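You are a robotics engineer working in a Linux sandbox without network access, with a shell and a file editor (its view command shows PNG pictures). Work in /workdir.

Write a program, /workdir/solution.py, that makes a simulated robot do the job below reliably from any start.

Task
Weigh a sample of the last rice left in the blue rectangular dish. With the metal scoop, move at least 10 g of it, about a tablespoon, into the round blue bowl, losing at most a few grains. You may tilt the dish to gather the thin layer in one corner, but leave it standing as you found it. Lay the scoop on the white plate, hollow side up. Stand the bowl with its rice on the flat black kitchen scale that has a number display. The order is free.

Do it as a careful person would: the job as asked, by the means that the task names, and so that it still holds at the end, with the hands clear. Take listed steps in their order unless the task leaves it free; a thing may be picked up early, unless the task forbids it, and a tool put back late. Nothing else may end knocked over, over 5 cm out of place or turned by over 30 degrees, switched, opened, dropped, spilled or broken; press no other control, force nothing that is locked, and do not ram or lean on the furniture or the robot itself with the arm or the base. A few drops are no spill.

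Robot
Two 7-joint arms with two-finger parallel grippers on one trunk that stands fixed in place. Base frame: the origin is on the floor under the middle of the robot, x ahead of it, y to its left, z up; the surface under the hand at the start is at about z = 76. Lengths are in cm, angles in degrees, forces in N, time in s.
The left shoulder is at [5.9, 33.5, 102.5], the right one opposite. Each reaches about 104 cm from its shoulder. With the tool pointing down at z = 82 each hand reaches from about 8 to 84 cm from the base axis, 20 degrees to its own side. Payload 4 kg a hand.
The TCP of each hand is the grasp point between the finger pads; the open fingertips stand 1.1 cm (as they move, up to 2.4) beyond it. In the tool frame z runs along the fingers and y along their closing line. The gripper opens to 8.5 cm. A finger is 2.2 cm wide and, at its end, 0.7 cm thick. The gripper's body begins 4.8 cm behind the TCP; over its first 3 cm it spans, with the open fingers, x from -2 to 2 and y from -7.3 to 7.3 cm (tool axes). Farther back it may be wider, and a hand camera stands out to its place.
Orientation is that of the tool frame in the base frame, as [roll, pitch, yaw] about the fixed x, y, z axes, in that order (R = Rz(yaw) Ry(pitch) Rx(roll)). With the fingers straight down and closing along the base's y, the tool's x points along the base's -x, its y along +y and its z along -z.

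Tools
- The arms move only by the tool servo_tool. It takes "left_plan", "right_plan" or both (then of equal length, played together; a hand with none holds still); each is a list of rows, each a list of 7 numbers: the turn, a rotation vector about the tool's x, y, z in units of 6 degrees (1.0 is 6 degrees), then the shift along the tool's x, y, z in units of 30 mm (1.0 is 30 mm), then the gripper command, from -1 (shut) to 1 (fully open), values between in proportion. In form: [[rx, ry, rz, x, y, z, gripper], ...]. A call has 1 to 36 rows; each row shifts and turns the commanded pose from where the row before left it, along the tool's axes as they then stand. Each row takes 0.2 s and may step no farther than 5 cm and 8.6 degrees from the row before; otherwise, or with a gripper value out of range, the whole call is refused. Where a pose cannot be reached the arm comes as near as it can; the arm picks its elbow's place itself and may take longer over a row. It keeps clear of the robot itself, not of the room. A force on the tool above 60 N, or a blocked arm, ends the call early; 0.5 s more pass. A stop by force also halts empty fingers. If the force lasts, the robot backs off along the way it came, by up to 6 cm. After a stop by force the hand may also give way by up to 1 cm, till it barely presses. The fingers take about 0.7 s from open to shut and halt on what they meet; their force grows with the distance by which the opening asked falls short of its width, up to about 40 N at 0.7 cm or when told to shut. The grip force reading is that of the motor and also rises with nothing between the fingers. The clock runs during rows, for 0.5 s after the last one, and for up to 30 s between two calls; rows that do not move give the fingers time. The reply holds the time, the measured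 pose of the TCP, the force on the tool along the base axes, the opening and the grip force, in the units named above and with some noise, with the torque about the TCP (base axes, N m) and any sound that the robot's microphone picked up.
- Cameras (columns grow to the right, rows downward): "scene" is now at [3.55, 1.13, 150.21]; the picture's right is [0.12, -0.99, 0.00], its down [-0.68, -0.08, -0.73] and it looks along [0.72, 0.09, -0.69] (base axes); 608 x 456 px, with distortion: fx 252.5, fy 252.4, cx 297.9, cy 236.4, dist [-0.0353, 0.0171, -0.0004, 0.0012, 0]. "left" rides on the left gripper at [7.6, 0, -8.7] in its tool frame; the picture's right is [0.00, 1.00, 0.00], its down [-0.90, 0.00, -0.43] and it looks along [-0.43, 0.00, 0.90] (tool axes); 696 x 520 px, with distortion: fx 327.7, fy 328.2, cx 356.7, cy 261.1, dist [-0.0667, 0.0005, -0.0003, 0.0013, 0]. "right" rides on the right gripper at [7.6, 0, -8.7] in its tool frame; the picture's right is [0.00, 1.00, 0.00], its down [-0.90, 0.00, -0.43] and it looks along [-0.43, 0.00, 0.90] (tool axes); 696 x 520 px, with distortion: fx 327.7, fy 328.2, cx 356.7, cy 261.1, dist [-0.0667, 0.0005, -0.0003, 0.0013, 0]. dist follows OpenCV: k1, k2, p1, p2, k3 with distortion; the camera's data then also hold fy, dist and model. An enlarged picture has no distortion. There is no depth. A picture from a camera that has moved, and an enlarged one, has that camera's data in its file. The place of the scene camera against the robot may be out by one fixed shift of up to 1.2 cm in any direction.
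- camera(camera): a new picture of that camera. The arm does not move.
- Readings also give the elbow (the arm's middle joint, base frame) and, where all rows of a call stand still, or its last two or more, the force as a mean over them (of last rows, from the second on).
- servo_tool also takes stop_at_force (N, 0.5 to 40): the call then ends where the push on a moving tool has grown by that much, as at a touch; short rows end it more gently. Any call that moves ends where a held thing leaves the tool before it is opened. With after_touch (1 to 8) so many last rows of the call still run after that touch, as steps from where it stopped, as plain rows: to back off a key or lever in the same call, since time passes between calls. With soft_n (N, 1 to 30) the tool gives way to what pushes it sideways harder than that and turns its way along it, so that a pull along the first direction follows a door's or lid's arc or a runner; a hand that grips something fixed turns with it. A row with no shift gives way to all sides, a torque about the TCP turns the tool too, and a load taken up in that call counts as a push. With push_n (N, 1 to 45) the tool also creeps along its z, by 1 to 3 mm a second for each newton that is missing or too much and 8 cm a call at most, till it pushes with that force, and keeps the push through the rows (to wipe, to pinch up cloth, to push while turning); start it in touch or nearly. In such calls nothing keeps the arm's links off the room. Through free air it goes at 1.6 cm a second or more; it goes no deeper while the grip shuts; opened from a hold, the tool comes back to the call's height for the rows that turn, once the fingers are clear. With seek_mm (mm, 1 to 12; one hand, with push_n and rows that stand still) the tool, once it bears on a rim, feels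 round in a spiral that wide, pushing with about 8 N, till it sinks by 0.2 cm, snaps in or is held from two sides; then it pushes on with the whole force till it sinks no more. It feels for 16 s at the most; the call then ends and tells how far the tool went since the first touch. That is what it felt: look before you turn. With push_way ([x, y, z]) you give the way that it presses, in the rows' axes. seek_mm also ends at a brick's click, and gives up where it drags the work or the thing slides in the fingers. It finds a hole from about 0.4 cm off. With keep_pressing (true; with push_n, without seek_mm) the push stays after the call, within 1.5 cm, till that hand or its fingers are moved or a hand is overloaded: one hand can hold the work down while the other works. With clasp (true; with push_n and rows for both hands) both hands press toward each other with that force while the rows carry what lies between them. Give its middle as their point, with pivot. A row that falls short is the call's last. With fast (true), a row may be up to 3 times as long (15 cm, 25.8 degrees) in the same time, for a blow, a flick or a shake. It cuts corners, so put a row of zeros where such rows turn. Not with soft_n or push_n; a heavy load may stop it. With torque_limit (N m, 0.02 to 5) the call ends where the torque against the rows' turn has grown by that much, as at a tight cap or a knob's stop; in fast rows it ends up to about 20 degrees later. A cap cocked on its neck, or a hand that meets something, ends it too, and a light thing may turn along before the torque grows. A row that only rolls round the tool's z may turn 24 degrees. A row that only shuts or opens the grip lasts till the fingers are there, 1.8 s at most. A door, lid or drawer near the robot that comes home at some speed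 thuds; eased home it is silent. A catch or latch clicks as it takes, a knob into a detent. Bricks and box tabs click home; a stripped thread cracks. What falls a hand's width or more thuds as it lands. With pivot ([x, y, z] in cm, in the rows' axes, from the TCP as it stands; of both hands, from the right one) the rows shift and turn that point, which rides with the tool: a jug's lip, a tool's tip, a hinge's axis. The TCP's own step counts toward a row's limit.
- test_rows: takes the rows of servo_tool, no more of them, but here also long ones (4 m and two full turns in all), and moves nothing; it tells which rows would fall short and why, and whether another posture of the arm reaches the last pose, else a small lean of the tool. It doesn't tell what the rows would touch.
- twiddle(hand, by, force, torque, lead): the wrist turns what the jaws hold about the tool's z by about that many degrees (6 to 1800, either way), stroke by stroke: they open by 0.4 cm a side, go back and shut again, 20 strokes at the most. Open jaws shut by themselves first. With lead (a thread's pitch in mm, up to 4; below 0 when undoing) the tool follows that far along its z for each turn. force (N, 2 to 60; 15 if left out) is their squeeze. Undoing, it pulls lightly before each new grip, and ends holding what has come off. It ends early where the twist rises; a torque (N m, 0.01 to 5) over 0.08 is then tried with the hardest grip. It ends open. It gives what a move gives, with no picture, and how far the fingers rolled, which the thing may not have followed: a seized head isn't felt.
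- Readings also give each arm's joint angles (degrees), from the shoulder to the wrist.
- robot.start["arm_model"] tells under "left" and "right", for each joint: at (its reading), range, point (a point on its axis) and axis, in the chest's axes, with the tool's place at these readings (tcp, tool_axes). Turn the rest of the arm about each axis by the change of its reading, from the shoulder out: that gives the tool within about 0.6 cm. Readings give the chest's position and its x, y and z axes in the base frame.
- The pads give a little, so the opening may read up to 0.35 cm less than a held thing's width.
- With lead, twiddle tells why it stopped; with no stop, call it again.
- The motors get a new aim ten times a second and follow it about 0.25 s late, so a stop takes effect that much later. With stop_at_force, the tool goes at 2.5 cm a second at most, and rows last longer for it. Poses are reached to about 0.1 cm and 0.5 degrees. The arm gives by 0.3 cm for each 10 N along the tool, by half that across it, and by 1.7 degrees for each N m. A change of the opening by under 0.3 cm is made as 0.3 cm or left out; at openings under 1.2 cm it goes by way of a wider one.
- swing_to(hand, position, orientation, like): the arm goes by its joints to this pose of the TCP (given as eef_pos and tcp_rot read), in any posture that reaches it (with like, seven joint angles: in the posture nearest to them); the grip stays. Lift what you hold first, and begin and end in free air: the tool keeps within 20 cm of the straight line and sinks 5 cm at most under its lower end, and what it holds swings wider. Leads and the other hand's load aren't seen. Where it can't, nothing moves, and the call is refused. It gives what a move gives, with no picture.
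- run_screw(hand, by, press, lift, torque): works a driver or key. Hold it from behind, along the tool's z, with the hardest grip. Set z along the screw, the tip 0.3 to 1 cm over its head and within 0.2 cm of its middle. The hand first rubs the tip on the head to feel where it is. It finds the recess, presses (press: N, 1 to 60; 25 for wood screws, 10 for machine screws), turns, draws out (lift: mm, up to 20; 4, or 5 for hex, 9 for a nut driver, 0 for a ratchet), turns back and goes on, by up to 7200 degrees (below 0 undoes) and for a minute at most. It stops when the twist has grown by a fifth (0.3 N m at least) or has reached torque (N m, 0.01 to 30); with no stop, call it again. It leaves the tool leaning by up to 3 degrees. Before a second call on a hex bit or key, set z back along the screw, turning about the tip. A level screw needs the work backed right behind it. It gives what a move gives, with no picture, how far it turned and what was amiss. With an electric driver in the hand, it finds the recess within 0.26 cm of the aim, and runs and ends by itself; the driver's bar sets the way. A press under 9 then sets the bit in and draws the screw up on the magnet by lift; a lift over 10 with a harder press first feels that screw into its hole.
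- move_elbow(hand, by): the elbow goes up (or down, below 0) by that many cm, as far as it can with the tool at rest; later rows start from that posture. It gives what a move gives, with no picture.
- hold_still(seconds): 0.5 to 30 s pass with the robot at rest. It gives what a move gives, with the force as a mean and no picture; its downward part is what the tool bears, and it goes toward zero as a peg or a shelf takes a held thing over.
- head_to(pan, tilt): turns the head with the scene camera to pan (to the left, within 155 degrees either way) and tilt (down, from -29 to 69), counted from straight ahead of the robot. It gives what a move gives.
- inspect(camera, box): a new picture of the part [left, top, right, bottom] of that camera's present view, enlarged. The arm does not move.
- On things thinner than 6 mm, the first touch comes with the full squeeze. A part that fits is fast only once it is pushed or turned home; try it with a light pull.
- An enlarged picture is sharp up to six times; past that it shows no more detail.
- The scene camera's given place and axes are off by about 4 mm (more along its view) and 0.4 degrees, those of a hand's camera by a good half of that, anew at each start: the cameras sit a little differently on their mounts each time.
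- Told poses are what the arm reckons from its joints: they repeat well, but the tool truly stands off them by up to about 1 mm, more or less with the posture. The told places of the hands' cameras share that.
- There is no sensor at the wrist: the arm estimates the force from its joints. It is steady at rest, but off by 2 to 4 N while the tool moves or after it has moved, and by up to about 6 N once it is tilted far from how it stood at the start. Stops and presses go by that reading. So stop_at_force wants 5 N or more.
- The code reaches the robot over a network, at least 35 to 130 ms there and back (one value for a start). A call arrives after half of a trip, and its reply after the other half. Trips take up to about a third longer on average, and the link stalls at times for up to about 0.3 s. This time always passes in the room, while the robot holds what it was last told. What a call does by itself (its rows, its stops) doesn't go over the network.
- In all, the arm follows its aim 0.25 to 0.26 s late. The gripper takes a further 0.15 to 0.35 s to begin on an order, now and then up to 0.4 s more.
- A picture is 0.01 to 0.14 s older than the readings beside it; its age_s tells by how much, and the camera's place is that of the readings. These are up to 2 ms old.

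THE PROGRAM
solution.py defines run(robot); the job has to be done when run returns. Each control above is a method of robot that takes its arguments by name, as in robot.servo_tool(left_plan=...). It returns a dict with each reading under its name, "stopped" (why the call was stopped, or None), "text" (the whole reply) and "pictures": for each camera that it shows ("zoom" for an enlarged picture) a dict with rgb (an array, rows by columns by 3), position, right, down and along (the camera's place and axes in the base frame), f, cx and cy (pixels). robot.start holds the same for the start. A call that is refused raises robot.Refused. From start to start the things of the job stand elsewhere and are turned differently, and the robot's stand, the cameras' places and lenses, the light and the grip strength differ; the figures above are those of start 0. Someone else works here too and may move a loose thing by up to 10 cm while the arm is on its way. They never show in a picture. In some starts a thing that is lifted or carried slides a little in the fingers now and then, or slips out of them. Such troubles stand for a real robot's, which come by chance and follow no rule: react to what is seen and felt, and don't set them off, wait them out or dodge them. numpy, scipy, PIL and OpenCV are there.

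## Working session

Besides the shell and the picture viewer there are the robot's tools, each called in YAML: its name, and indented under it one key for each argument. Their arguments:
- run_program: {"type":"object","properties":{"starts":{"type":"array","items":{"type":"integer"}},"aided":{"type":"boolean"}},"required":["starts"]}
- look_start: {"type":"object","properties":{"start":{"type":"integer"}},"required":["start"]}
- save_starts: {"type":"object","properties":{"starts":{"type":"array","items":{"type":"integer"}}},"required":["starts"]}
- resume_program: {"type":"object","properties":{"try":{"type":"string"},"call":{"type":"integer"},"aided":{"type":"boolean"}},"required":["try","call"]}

Start 0 reads:
clock: 0.0
left_eef_pos: [48.77, 24.03, 103.13]
left_tcp_rot: [-180.0, 0.0, -179.9]
left_ft_force: [0.0, 0.0, 0.0]
left_torque: [0.0, 0.0, 0.0]
left_opening: 8.51
left_gripper_force: 0.1
left_joint angles: [-14.6, 23.1, -38.8, 85.7, 14.6, 76.4, 154.6]
left_elbow: [21.4, 37.68, 141.3]
right_eef_pos: [51.64, -16.96, 99.41]
right_tcp_rot: [180.0, 0.0, 180.0]
right_ft_force: [0.0, 0.0, 0.0]
right_torque: [0.0, 0.0, 0.0]
right_opening: 8.51
right_gripper_force: 0.0
right_joint angles: [-7.6, 33.2, -45.6, 81.1, 23.8, 75.6, 140.9]
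right_elbow: [28.39, -36.7, 137.92]
chest position: [-0.0, -0.02, 102.47]
chest axes: [[1.0, 0.0004, 0.0], [-0.0004, 1.0, 0.0], [0.0, 0.0, 1.0]]
head pan, tilt: [7.0, 43.3]
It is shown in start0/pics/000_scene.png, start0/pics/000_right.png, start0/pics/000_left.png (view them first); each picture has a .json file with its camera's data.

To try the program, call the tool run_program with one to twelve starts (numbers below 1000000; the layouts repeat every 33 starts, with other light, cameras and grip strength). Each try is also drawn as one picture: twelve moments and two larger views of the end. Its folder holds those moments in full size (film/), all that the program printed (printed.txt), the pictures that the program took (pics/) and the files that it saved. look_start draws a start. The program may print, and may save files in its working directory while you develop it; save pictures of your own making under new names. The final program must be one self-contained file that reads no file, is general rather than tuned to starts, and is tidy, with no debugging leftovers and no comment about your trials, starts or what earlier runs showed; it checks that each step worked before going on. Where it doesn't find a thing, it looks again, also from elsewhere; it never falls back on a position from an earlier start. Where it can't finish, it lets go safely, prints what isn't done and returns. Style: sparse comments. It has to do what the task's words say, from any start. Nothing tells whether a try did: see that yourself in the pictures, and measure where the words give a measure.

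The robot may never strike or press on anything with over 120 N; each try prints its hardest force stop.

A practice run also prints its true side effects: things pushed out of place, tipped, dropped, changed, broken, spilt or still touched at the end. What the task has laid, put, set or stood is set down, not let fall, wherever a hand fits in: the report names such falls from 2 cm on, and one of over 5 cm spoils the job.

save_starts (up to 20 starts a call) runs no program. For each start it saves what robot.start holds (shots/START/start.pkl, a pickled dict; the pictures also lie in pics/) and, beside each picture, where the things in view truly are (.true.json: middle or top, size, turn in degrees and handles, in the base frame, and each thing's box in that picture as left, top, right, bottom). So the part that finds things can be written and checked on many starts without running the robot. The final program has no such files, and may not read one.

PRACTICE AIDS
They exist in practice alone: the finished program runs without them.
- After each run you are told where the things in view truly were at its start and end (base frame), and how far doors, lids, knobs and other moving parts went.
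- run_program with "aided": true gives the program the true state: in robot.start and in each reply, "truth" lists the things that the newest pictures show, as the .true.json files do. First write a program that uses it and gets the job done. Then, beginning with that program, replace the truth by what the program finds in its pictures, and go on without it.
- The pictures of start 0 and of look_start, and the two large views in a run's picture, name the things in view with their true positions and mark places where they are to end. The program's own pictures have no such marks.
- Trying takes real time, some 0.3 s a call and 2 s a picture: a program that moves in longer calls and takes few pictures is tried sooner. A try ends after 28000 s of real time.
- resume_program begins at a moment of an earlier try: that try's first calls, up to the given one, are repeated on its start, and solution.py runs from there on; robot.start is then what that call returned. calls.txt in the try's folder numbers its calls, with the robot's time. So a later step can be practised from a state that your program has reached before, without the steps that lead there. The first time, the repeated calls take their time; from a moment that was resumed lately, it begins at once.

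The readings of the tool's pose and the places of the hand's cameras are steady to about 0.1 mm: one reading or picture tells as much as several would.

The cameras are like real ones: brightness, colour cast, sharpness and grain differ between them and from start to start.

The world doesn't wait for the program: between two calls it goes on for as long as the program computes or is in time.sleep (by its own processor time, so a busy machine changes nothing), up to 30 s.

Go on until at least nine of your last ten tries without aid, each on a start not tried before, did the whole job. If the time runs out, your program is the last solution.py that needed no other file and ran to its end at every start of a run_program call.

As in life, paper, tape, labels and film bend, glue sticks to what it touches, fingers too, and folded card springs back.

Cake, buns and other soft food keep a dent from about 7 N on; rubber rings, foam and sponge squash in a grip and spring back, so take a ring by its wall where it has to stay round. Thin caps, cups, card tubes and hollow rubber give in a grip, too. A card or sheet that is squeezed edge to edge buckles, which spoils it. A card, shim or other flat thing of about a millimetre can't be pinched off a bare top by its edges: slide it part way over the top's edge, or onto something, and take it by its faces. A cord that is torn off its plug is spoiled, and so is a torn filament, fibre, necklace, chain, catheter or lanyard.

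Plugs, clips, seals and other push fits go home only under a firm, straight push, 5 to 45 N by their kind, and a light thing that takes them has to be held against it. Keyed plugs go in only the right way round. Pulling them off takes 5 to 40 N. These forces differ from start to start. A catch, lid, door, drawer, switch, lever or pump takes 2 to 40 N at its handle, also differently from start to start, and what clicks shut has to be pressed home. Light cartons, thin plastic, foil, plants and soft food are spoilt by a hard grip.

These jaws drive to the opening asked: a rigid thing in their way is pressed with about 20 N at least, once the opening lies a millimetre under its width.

```bash
cd /workdir; ls -laR . | head -50; cat start0/pics/*.json; nproc; free -g; python3 -V
```

```text
.:
total 16
drwxr-xr-x  4 agent agent 4096 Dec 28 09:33 .
drwxr-xr-x 22 root  root  4096 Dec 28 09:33 ..
drwxr-xr-x  2 agent agent 4096 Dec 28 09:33 pics
drwxr-xr-x  3 agent agent 4096 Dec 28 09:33 start0

./pics:
total 8
drwxr-xr-x 2 agent agent 4096 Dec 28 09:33 .
drwxr-xr-x 4 agent agent 4096 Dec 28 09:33 ..

./start0:
total 12
drwxr-xr-x 3 agent agent 4096 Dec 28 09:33 .
drwxr-xr-x 4 agent agent 4096 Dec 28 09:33 ..
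drwxr-xr-x 2 agent agent 4096 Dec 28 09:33 pics

./start0/pics:
total 1344
drwxr-xr-x 2 agent agent   4096 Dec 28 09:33 .
drwxr-xr-x 3 agent agent   4096 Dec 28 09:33 ..
-rw-r--r-- 1 agent agent    273 Jan  1  1970 000_left.json
-rw-r--r-- 1 agent agent 464912 Jan  1  1970 000_left.png
-rw-r--r-- 1 agent agent    272 Jan  1  1970 000_right.json
-rw-r--r-- 1 agent agent 427869 Jan  1  1970 000_right.png
-rw-r--r-- 1 agent agent    273 Jan  1  1970 000_scene.json
-rw-r--r-- 1 agent agent 456573 Jan  1  1970 000_scene.png
{"position": [41.17, 24.04, 111.83], "right": [0.0011, 1.0, 0.0004], "down": [0.9028, -0.0011, 0.4299], "along": [0.4299, -0.0001, -0.9028], "f": 327.7, "cx": 356.7, "cy": 261.1, "fy": 328.2, "dist": [-0.0667, 0.0005, -0.0003, 0.0013, 0], "model": "radial", "age_s": 0.049}{"position": [44.08, -16.98, 108.21], "right": [0.0014, 1.0, 0.0009], "down": [0.9026, -0.0017, 0.4305], "along": [0.4305, 0.0002, -0.9026], "f": 327.7, "cx": 356.7, "cy": 261.1, "fy": 328.2, "dist": [-0.0667, 0.0005, -0.0003, 0.0013, 0], "model": "radial", "age_s": 0.04}{"position": [3.55, 1.13, 150.21], "right": [0.1221, -0.9925, 0.0], "down": [-0.6813, -0.0838, -0.7272], "along": [0.7218, 0.0888, -0.6864], "f": 252.5, "cx": 297.9, "cy": 236.4, "fy": 252.4, "dist": [-0.0353, 0.0171, -0.0004, 0.0012, 0], "model": "radial", "age_s": 0.021}2
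               total        used        free      shared  buff/cache   available
Mem:               3           0           3           0           0           3
Swap:              0           0           0
Python 3.13.15
```

View /workdir/start0/pics/000_scene.png

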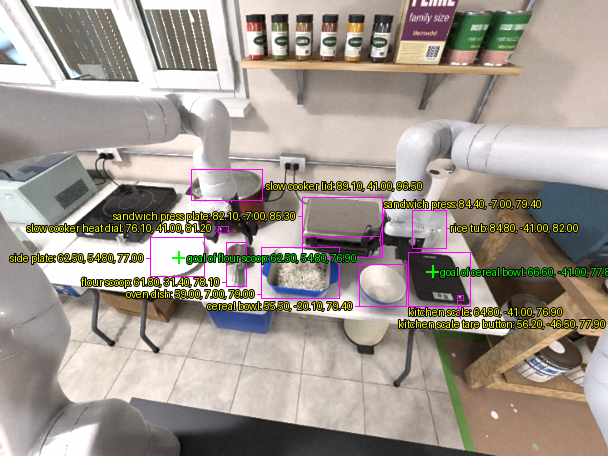

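View /workdir/start0/pics/000_right.png

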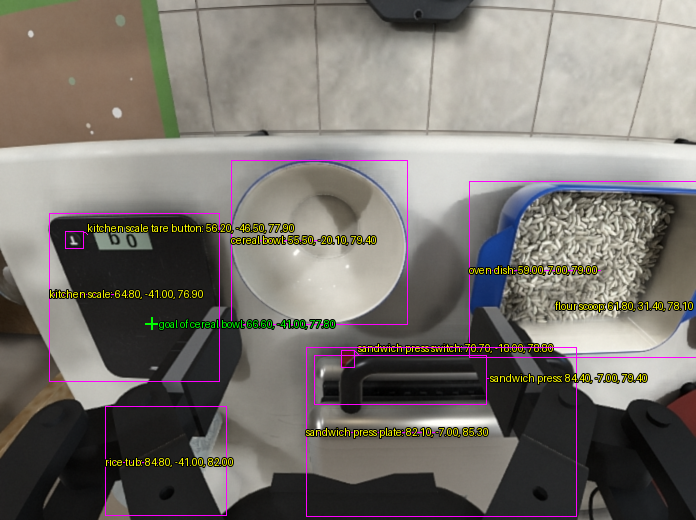

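View /workdir/start0/pics/000_left.png

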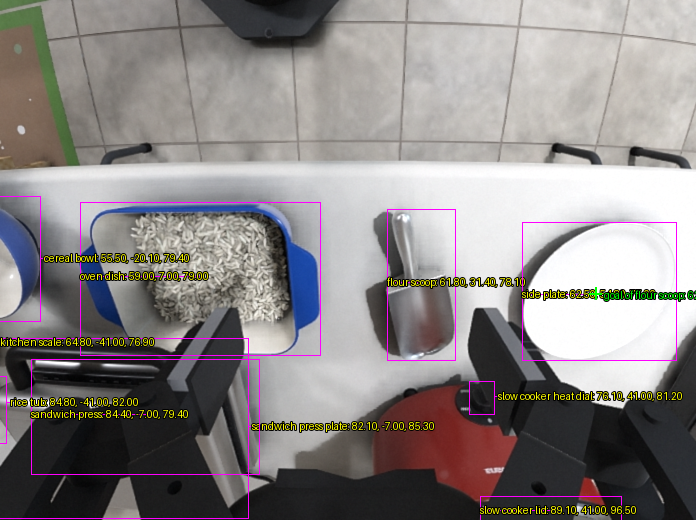

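save_starts:
  starts: [0,1,2,3,4,5,6,7,8,9,10,11,12,13,14,15,16,17,18,19]

```text
shots/0: start.pkl, pics/000_scene.true.json, pics/000_right.true.json, pics/000_left.true.json
shots/1: start.pkl, pics/000_scene.true.json, pics/000_right.true.json, pics/000_left.true.json
shots/2: start.pkl, pics/000_scene.true.json, pics/000_right.true.json, pics/000_left.true.json
shots/3: start.pkl, pics/000_scene.true.json, pics/000_right.true.json, pics/000_left.true.json
shots/4: start.pkl, pics/000_scene.true.json, pics/000_right.true.json, pics/000_left.true.json
shots/5: start.pkl, pics/000_scene.true.json, pics/000_right.true.json, pics/000_left.true.json
shots/6: start.pkl, pics/000_scene.true.json, pics/000_right.true.json, pics/000_left.true.json
shots/7: start.pkl, pics/000_scene.true.json, pics/000_right.true.json, pics/000_left.true.json
shots/8: start.pkl, pics/000_scene.true.json, pics/000_right.true.json, pics/000_left.true.json
shots/9: start.pkl, pics/000_scene.true.json, pics/000_right.true.json, pics/000_left.true.json
shots/10: start.pkl, pics/000_scene.true.json, pics/000_right.true.json, pics/000_left.true.json
shots/11: start.pkl, pics/000_scene.true.json, pics/000_right.true.json, pics/000_left.true.json
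shots/12: start.pkl, pics/000_scene.true.json, pics/000_right.true.json, pics/000_left.true.json
shots/13: start.pkl, pics/000_scene.true.json, pics/000_right.true.json, pics/000_left.true.json
shots/14: start.pkl, pics/000_scene.true.json, pics/000_right.true.json, pics/000_left.true.json
shots/15: start.pkl, pics/000_scene.true.json, pics/000_right.true.json, pics/000_left.true.json
shots/16: start.pkl, pics/000_scene.true.json, pics/000_right.true.json, pics/000_left.true.json
shots/17: start.pkl, pics/000_scene.true.json, pics/000_right.true.json, pics/000_left.true.json
shots/18: start.pkl, pics/000_scene.true.json, pics/000_right.true.json, pics/000_left.true.json
shots/19: start.pkl, pics/000_scene.true.json, pics/000_right.true.json, pics/000_left.true.json
```

save_starts:
  starts: [20,21,22,23,24,25,26,27,28,29,30,31,32,33,34,35,36,37,38,39]

```text
shots/20: start.pkl, pics/000_scene.true.json, pics/000_right.true.json, pics/000_left.true.json
shots/21: start.pkl, pics/000_scene.true.json, pics/000_right.true.json, pics/000_left.true.json
shots/22: start.pkl, pics/000_scene.true.json, pics/000_right.true.json, pics/000_left.true.json
shots/23: start.pkl, pics/000_scene.true.json, pics/000_right.true.json, pics/000_left.true.json
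shots/24: start.pkl, pics/000_scene.true.json, pics/000_right.true.json, pics/000_left.true.json
shots/25: start.pkl, pics/000_scene.true.json, pics/000_right.true.json, pics/000_left.true.json
shots/26: start.pkl, pics/000_scene.true.json, pics/000_right.true.json, pics/000_left.true.json
shots/27: start.pkl, pics/000_scene.true.json, pics/000_right.true.json, pics/000_left.true.json
shots/28: start.pkl, pics/000_scene.true.json, pics/000_right.true.json, pics/000_left.true.json
shots/29: start.pkl, pics/000_scene.true.json, pics/000_right.true.json, pics/000_left.true.json
shots/30: start.pkl, pics/000_scene.true.json, pics/000_right.true.json, pics/000_left.true.json
shots/31: start.pkl, pics/000_scene.true.json, pics/000_right.true.json, pics/000_left.true.json
shots/32: start.pkl, pics/000_scene.true.json, pics/000_right.true.json, pics/000_left.true.json
shots/33: start.pkl, pics/000_scene.true.json, pics/000_right.true.json, pics/000_left.true.json
shots/34: start.pkl, pics/000_scene.true.json, pics/000_right.true.json, pics/000_left.true.json
shots/35: start.pkl, pics/000_scene.true.json, pics/000_right.true.json, pics/000_left.true.json
shots/36: start.pkl, pics/000_scene.true.json, pics/000_right.true.json, pics/000_left.true.json
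shots/37: start.pkl, pics/000_scene.true.json, pics/000_right.true.json, pics/000_left.true.json
shots/38: start.pkl, pics/000_scene.true.json, pics/000_right.true.json, pics/000_left.true.json
shots/39: start.pkl, pics/000_scene.true.json, pics/000_right.true.json, pics/000_left.true.json
```

```bash
cd /workdir; ls shots/0 shots/0/pics; cat shots/0/pics/000_scene.true.json; python3 -c "
import pickle
s=pickle.load(open('shots/0/start.pkl','rb'))
for k,v in s.items():
    if k=='pictures':
        for c,p in v.items(): print(c,{a:(b if a!='rgb' else b.shape) for a,b in p.items()})
    else: print(k,repr(v))
"; pip list 2>/dev/null
```

```text
shots/0:
pics
start.pkl

shots/0/pics:
000_left.json
000_left.png
000_left.true.json
000_right.json
000_right.png
000_right.true.json
000_scene.json
000_scene.png
000_scene.true.json
{"time_s": 0.0, "things": [{"name": "flour scoop", "centre": [61.8, 31.4, 78.1], "size": [21.9, 7.5, 4.1], "yaw": -165.0, "tilt": 0, "foot_top_z": [76.0, 80.1], "handles": [[55.5, 29.6, 78.5]], "box": [226, 242, 246, 286]}, {"name": "oven dish", "centre": [59.0, 7.0, 79.0], "size": [26.0, 18.0, 6.0], "yaw": 90.0, "tilt": 0, "foot_top_z": [76.0, 82.0], "handles": [[59.0, -5.2, 81.6], [59.0, 19.2, 81.6]], "box": [261, 247, 339, 298]}, {"name": "cereal bowl", "centre": [55.5, -20.1, 79.4], "size": [15.0, 14.8, 6.8], "yaw": 74.0, "tilt": 0, "foot_top_z": [76.0, 82.8], "box": [359, 264, 406, 306]}, {"name": "side plate", "centre": [62.5, 54.8, 77.0], "size": [20.0, 19.7, 2.0], "yaw": -80.0, "tilt": 0, "foot_top_z": [76.0, 78.0], "box": [150, 237, 204, 276]}, {"name": "kitchen scale pan", "top": [66.6, -41.0, 77.8], "size": [14.6, 14.0], "yaw": -90.0}, {"name": "sandwich press switch", "centre": [70.7, -18.0, 78.8], "handles": [[70.5, -18.0, 78.1]], "moves":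 "turns", "axis": [0.0, -1.0, 0.0], "pivot": [70.9, -18.0, 78.8], "now": -7.0, "shut_open": [-7.0, 7.0]}, {"name": "sandwich press plate", "centre": [82.1, -7.0, 85.3], "handles": [[66.1, -7.0, 84.5]], "moves": "turns", "axis": [0.0, 1.0, 0.0], "pivot": [96.2, -7.0, 83.1], "now": -0.0, "shut_open": [0.0, 100.0], "box": [302, 197, 382, 257]}, {"name": "kitchen scale", "centre": [64.8, -41.0, 76.9], "size": [17.0, 22.0, 1.8], "yaw": -90.0, "tilt": 0, "foot_top_z": [76.0, 77.8], "box": [408, 252, 470, 306]}, {"name": "kitchen scale tare button", "centre": [56.2, -46.5, 77.9], "handles": [[56.2, -46.5, 78.1]], "moves": "slides", "axis": [0.0, 0.0, -1.0], "now": -0.0, "shut_open": [0.0, 0.2], "box": [457, 295, 463, 300]}, {"name": "slow cooker heat dial", "centre": [76.1, 41.0, 81.2], "handles": [[76.2, 41.0, 81.2]], "moves": "turns", "axis": [-1.0, 0.0, 0.0], "pivot": [77.1, 41.0, 81.2], "now": 210.0, "shut_open": [210.0, 0.0], "box": [218, 226, 228, 233]}, {"name": "sandwich press", "centre": [84.4, -7.0, 79.4], "size": [30.0, 26.3, 6.7], "yaw": -90.0, "tilt": 0, "foot_top_z": [76.0, 82.7], "box": [302, 236, 380, 257]}, {"name": "slow cooker lid", "centre": [89.1, 41.0, 96.5], "size": [29.0, 23.6, 6.3], "yaw": -90.0, "tilt": 0, "foot_top_z": [93.3, 99.6], "handles": [[89.1, 41.0, 98.8]], "box": [191, 169, 262, 200]}, {"name": "rice tub", "centre": [84.8, -41.0, 82.0], "size": [9.6, 9.4, 12.0], "yaw": -90.0, "tilt": 0, "foot_top_z": [76.0, 88.0], "box": [412, 210, 446, 248]}]}stopped None
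text 'clock: 0.0\nleft_eef_pos: [48.77, 24.03, 103.13]\nleft_tcp_rot: [-180.0, 0.0, -179.9]\nleft_ft_force: [0.0, 0.0, 0.0]\nleft_torque: [0.0, 0.0, 0.0]\nleft_opening: 8.51\nleft_gripper_force: 0.1\nleft_joint angles: [-14.6, 23.1, -38.8, 85.7, 14.6, 76.4, 154.6]\nleft_elbow: [21.4, 37.68, 141.3]\nright_eef_pos: [51.64, -16.96, 99.41]\nright_tcp_rot: [180.0, 0.0, 180.0]\nright_ft_force: [0.0, 0.0, 0.0]\nright_torque: [0.0, 0.0, 0.0]\nright_opening: 8.51\nright_gripper_force: 0.0\nright_joint angles: [-7.6, 33.2, -45.6, 81.1, 23.8, 75.6, 140.9]\nright_elbow: [28.39, -36.7, 137.92]\nchest position: [-0.0, -0.02, 102.47]\nchest axes: [[1.0, 0.0004, 0.0], [-0.0004, 1.0, 0.0], [0.0, 0.0, 1.0]]\nhead pan, tilt: [7.0, 43.3]'
clock 0.0
left_eef_pos [48.77, 24.03, 103.13]
left_tcp_rot [-180.0, 0.0, -179.9]
left_ft_force [0.0, 0.0, 0.0]
left_torque [0.0, 0.0, 0.0]
left_opening 8.51
left_gripper_force 0.1
left_joint angles [-14.6, 23.1, -38.8, 85.7, 14.6, 76.4, 154.6]
left_elbow [21.4, 37.68, 141.3]
right_eef_pos [51.64, -16.96, 99.41]
right_tcp_rot [180.0, 0.0, 180.0]
right_ft_force [0.0, 0.0, 0.0]
right_torque [0.0, 0.0, 0.0]
right_opening 8.51
right_gripper_force 0.0
right_joint angles [-7.6, 33.2, -45.6, 81.1, 23.8, 75.6, 140.9]
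right_elbow [28.39, -36.7, 137.92]
chest position [-0.0, -0.02, 102.47]
chest axes [[1.0, 0.0004, 0.0], [-0.0004, 1.0, 0.0], [0.0, 0.0, 1.0]]
head pan, tilt [7.0, 43.3]
scene {'position': array([  3.55,   1.13, 150.21]), 'right': array([ 0.1221, -0.9925,  0.    ]), 'down': array([-0.6813, -0.0838, -0.7272]), 'along': array([ 0.7218,  0.0888, -0.6864]), 'f': 252.5, 'cx': 297.9, 'cy': 236.4, 'fy': 252.4, 'dist': array([-0.0353,  0.0171, -0.0004,  0.0012,  0.    ]), 'model': 'radial', 'age_s': 0.021, 'rgb': (456, 608, 3)}
right {'position': array([ 44.08, -16.98, 108.21]), 'right': array([1.4e-03, 1.0e+00, 9.0e-04]), 'down': array([ 0.9026, -0.0017,  0.4305]), 'along': array([ 4.305e-01,  2.000e-04, -9.026e-01]), 'f': 327.7, 'cx': 356.7, 'cy': 261.1, 'fy': 328.2, 'dist': array([-0.0667,  0.0005, -0.0003,  0.0013,  0.    ]), 'model': 'radial', 'age_s': 0.04, 'rgb': (520, 696, 3)}
left {'position': array([ 41.17,  24.04, 111.83]), 'right': array([1.1e-03, 1.0e+00, 4.0e-04]), 'down': array([ 0.9028, -0.0011,  0.4299]), 'along': array([ 4.299e-01, -1.000e-04, -9.028e-01]), 'f': 327.7, 'cx': 356.7, 'cy': 261.1, 'fy': 328.2, 'dist': array([-0.0667,  0.0005, -0.0003,  0.0013,  0.    ]), 'model': 'radial', 'age_s': 0.049, 'rgb': (520, 696, 3)}
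arm_model {'left': {'at': [-14.62, 23.07, -38.81, 85.69, 14.6, 76.37, 154.57], 'range': [[-175.0, 175.0], [-126.0, 126.0], [-175.0, 175.0], [2.0, 145.0], [-175.0, 175.0], [-117.0, 117.0], [-175.0, 175.0]], 'point': [[6.0, 33.0, -12.84], [5.86, 33.52, 0.0], [13.68, 36.22, 19.36], [21.43, 37.72, 38.87], [39.5, 28.46, 34.12], [48.79, 24.03, 31.62], [48.78, 24.0, 14.88]], 'axis': [[0.0, 0.0, -1.0], [-0.2523, 0.9676, 0.0], [0.3792, 0.0989, 0.92], [0.3613, 0.8995, -0.2456], [0.8779, -0.4169, -0.2354], [0.4289, 0.9034, -0.0006], [-0.0001, -0.0006, -1.0]], 'slides': [False, False, False, False, False, False, False], 'tcp': [48.78, 23.99, 0.67], 'tool_axes': [[-1.0, -0.0006, 0.0001], [-0.0006, 1.0, -0.0006], [-0.0001, -0.0006, -1.0]]}, 'right': {'at': [-7.62, 33.17, -45.56, 81.11, 23.8, 75.56, 140.88], 'range': [[-175.0, 175.0], [-126.0, 126.0], [-175.0, 175.0], [2.0, 145.0], [-175.0, 175.0], [-117.0, 117.0], [-175.0, 175.0]], 'point': [[6.0, -33.0, -12.84], [5.93, -33.53, 0.0], [17.25, -35.69, 17.61], [28.34, -36.72, 35.47], [43.68, -23.49, 30.53], [51.63, -17.0, 27.89], [51.63, -16.99, 11.14]], 'axis': [[0.0, 0.0, 1.0], [0.1326, 0.9912, 0.0], [-0.5423, 0.0725, -0.8371], [-0.4996, 0.7732, 0.3906], [-0.7512, -0.6112, 0.2491], [-0.6312, 0.7757, -0.0002], [-0.0004, 0.0, 1.0]], 'slides': [False, False, False, False, False, False, False], 'tcp': [51.63, -16.99, -3.06], 'tool_axes': [[-1.0, -0.0003, -0.0004], [-0.0003, 1.0, 0.0], [0.0004, 0.0, -1.0]]}}
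```

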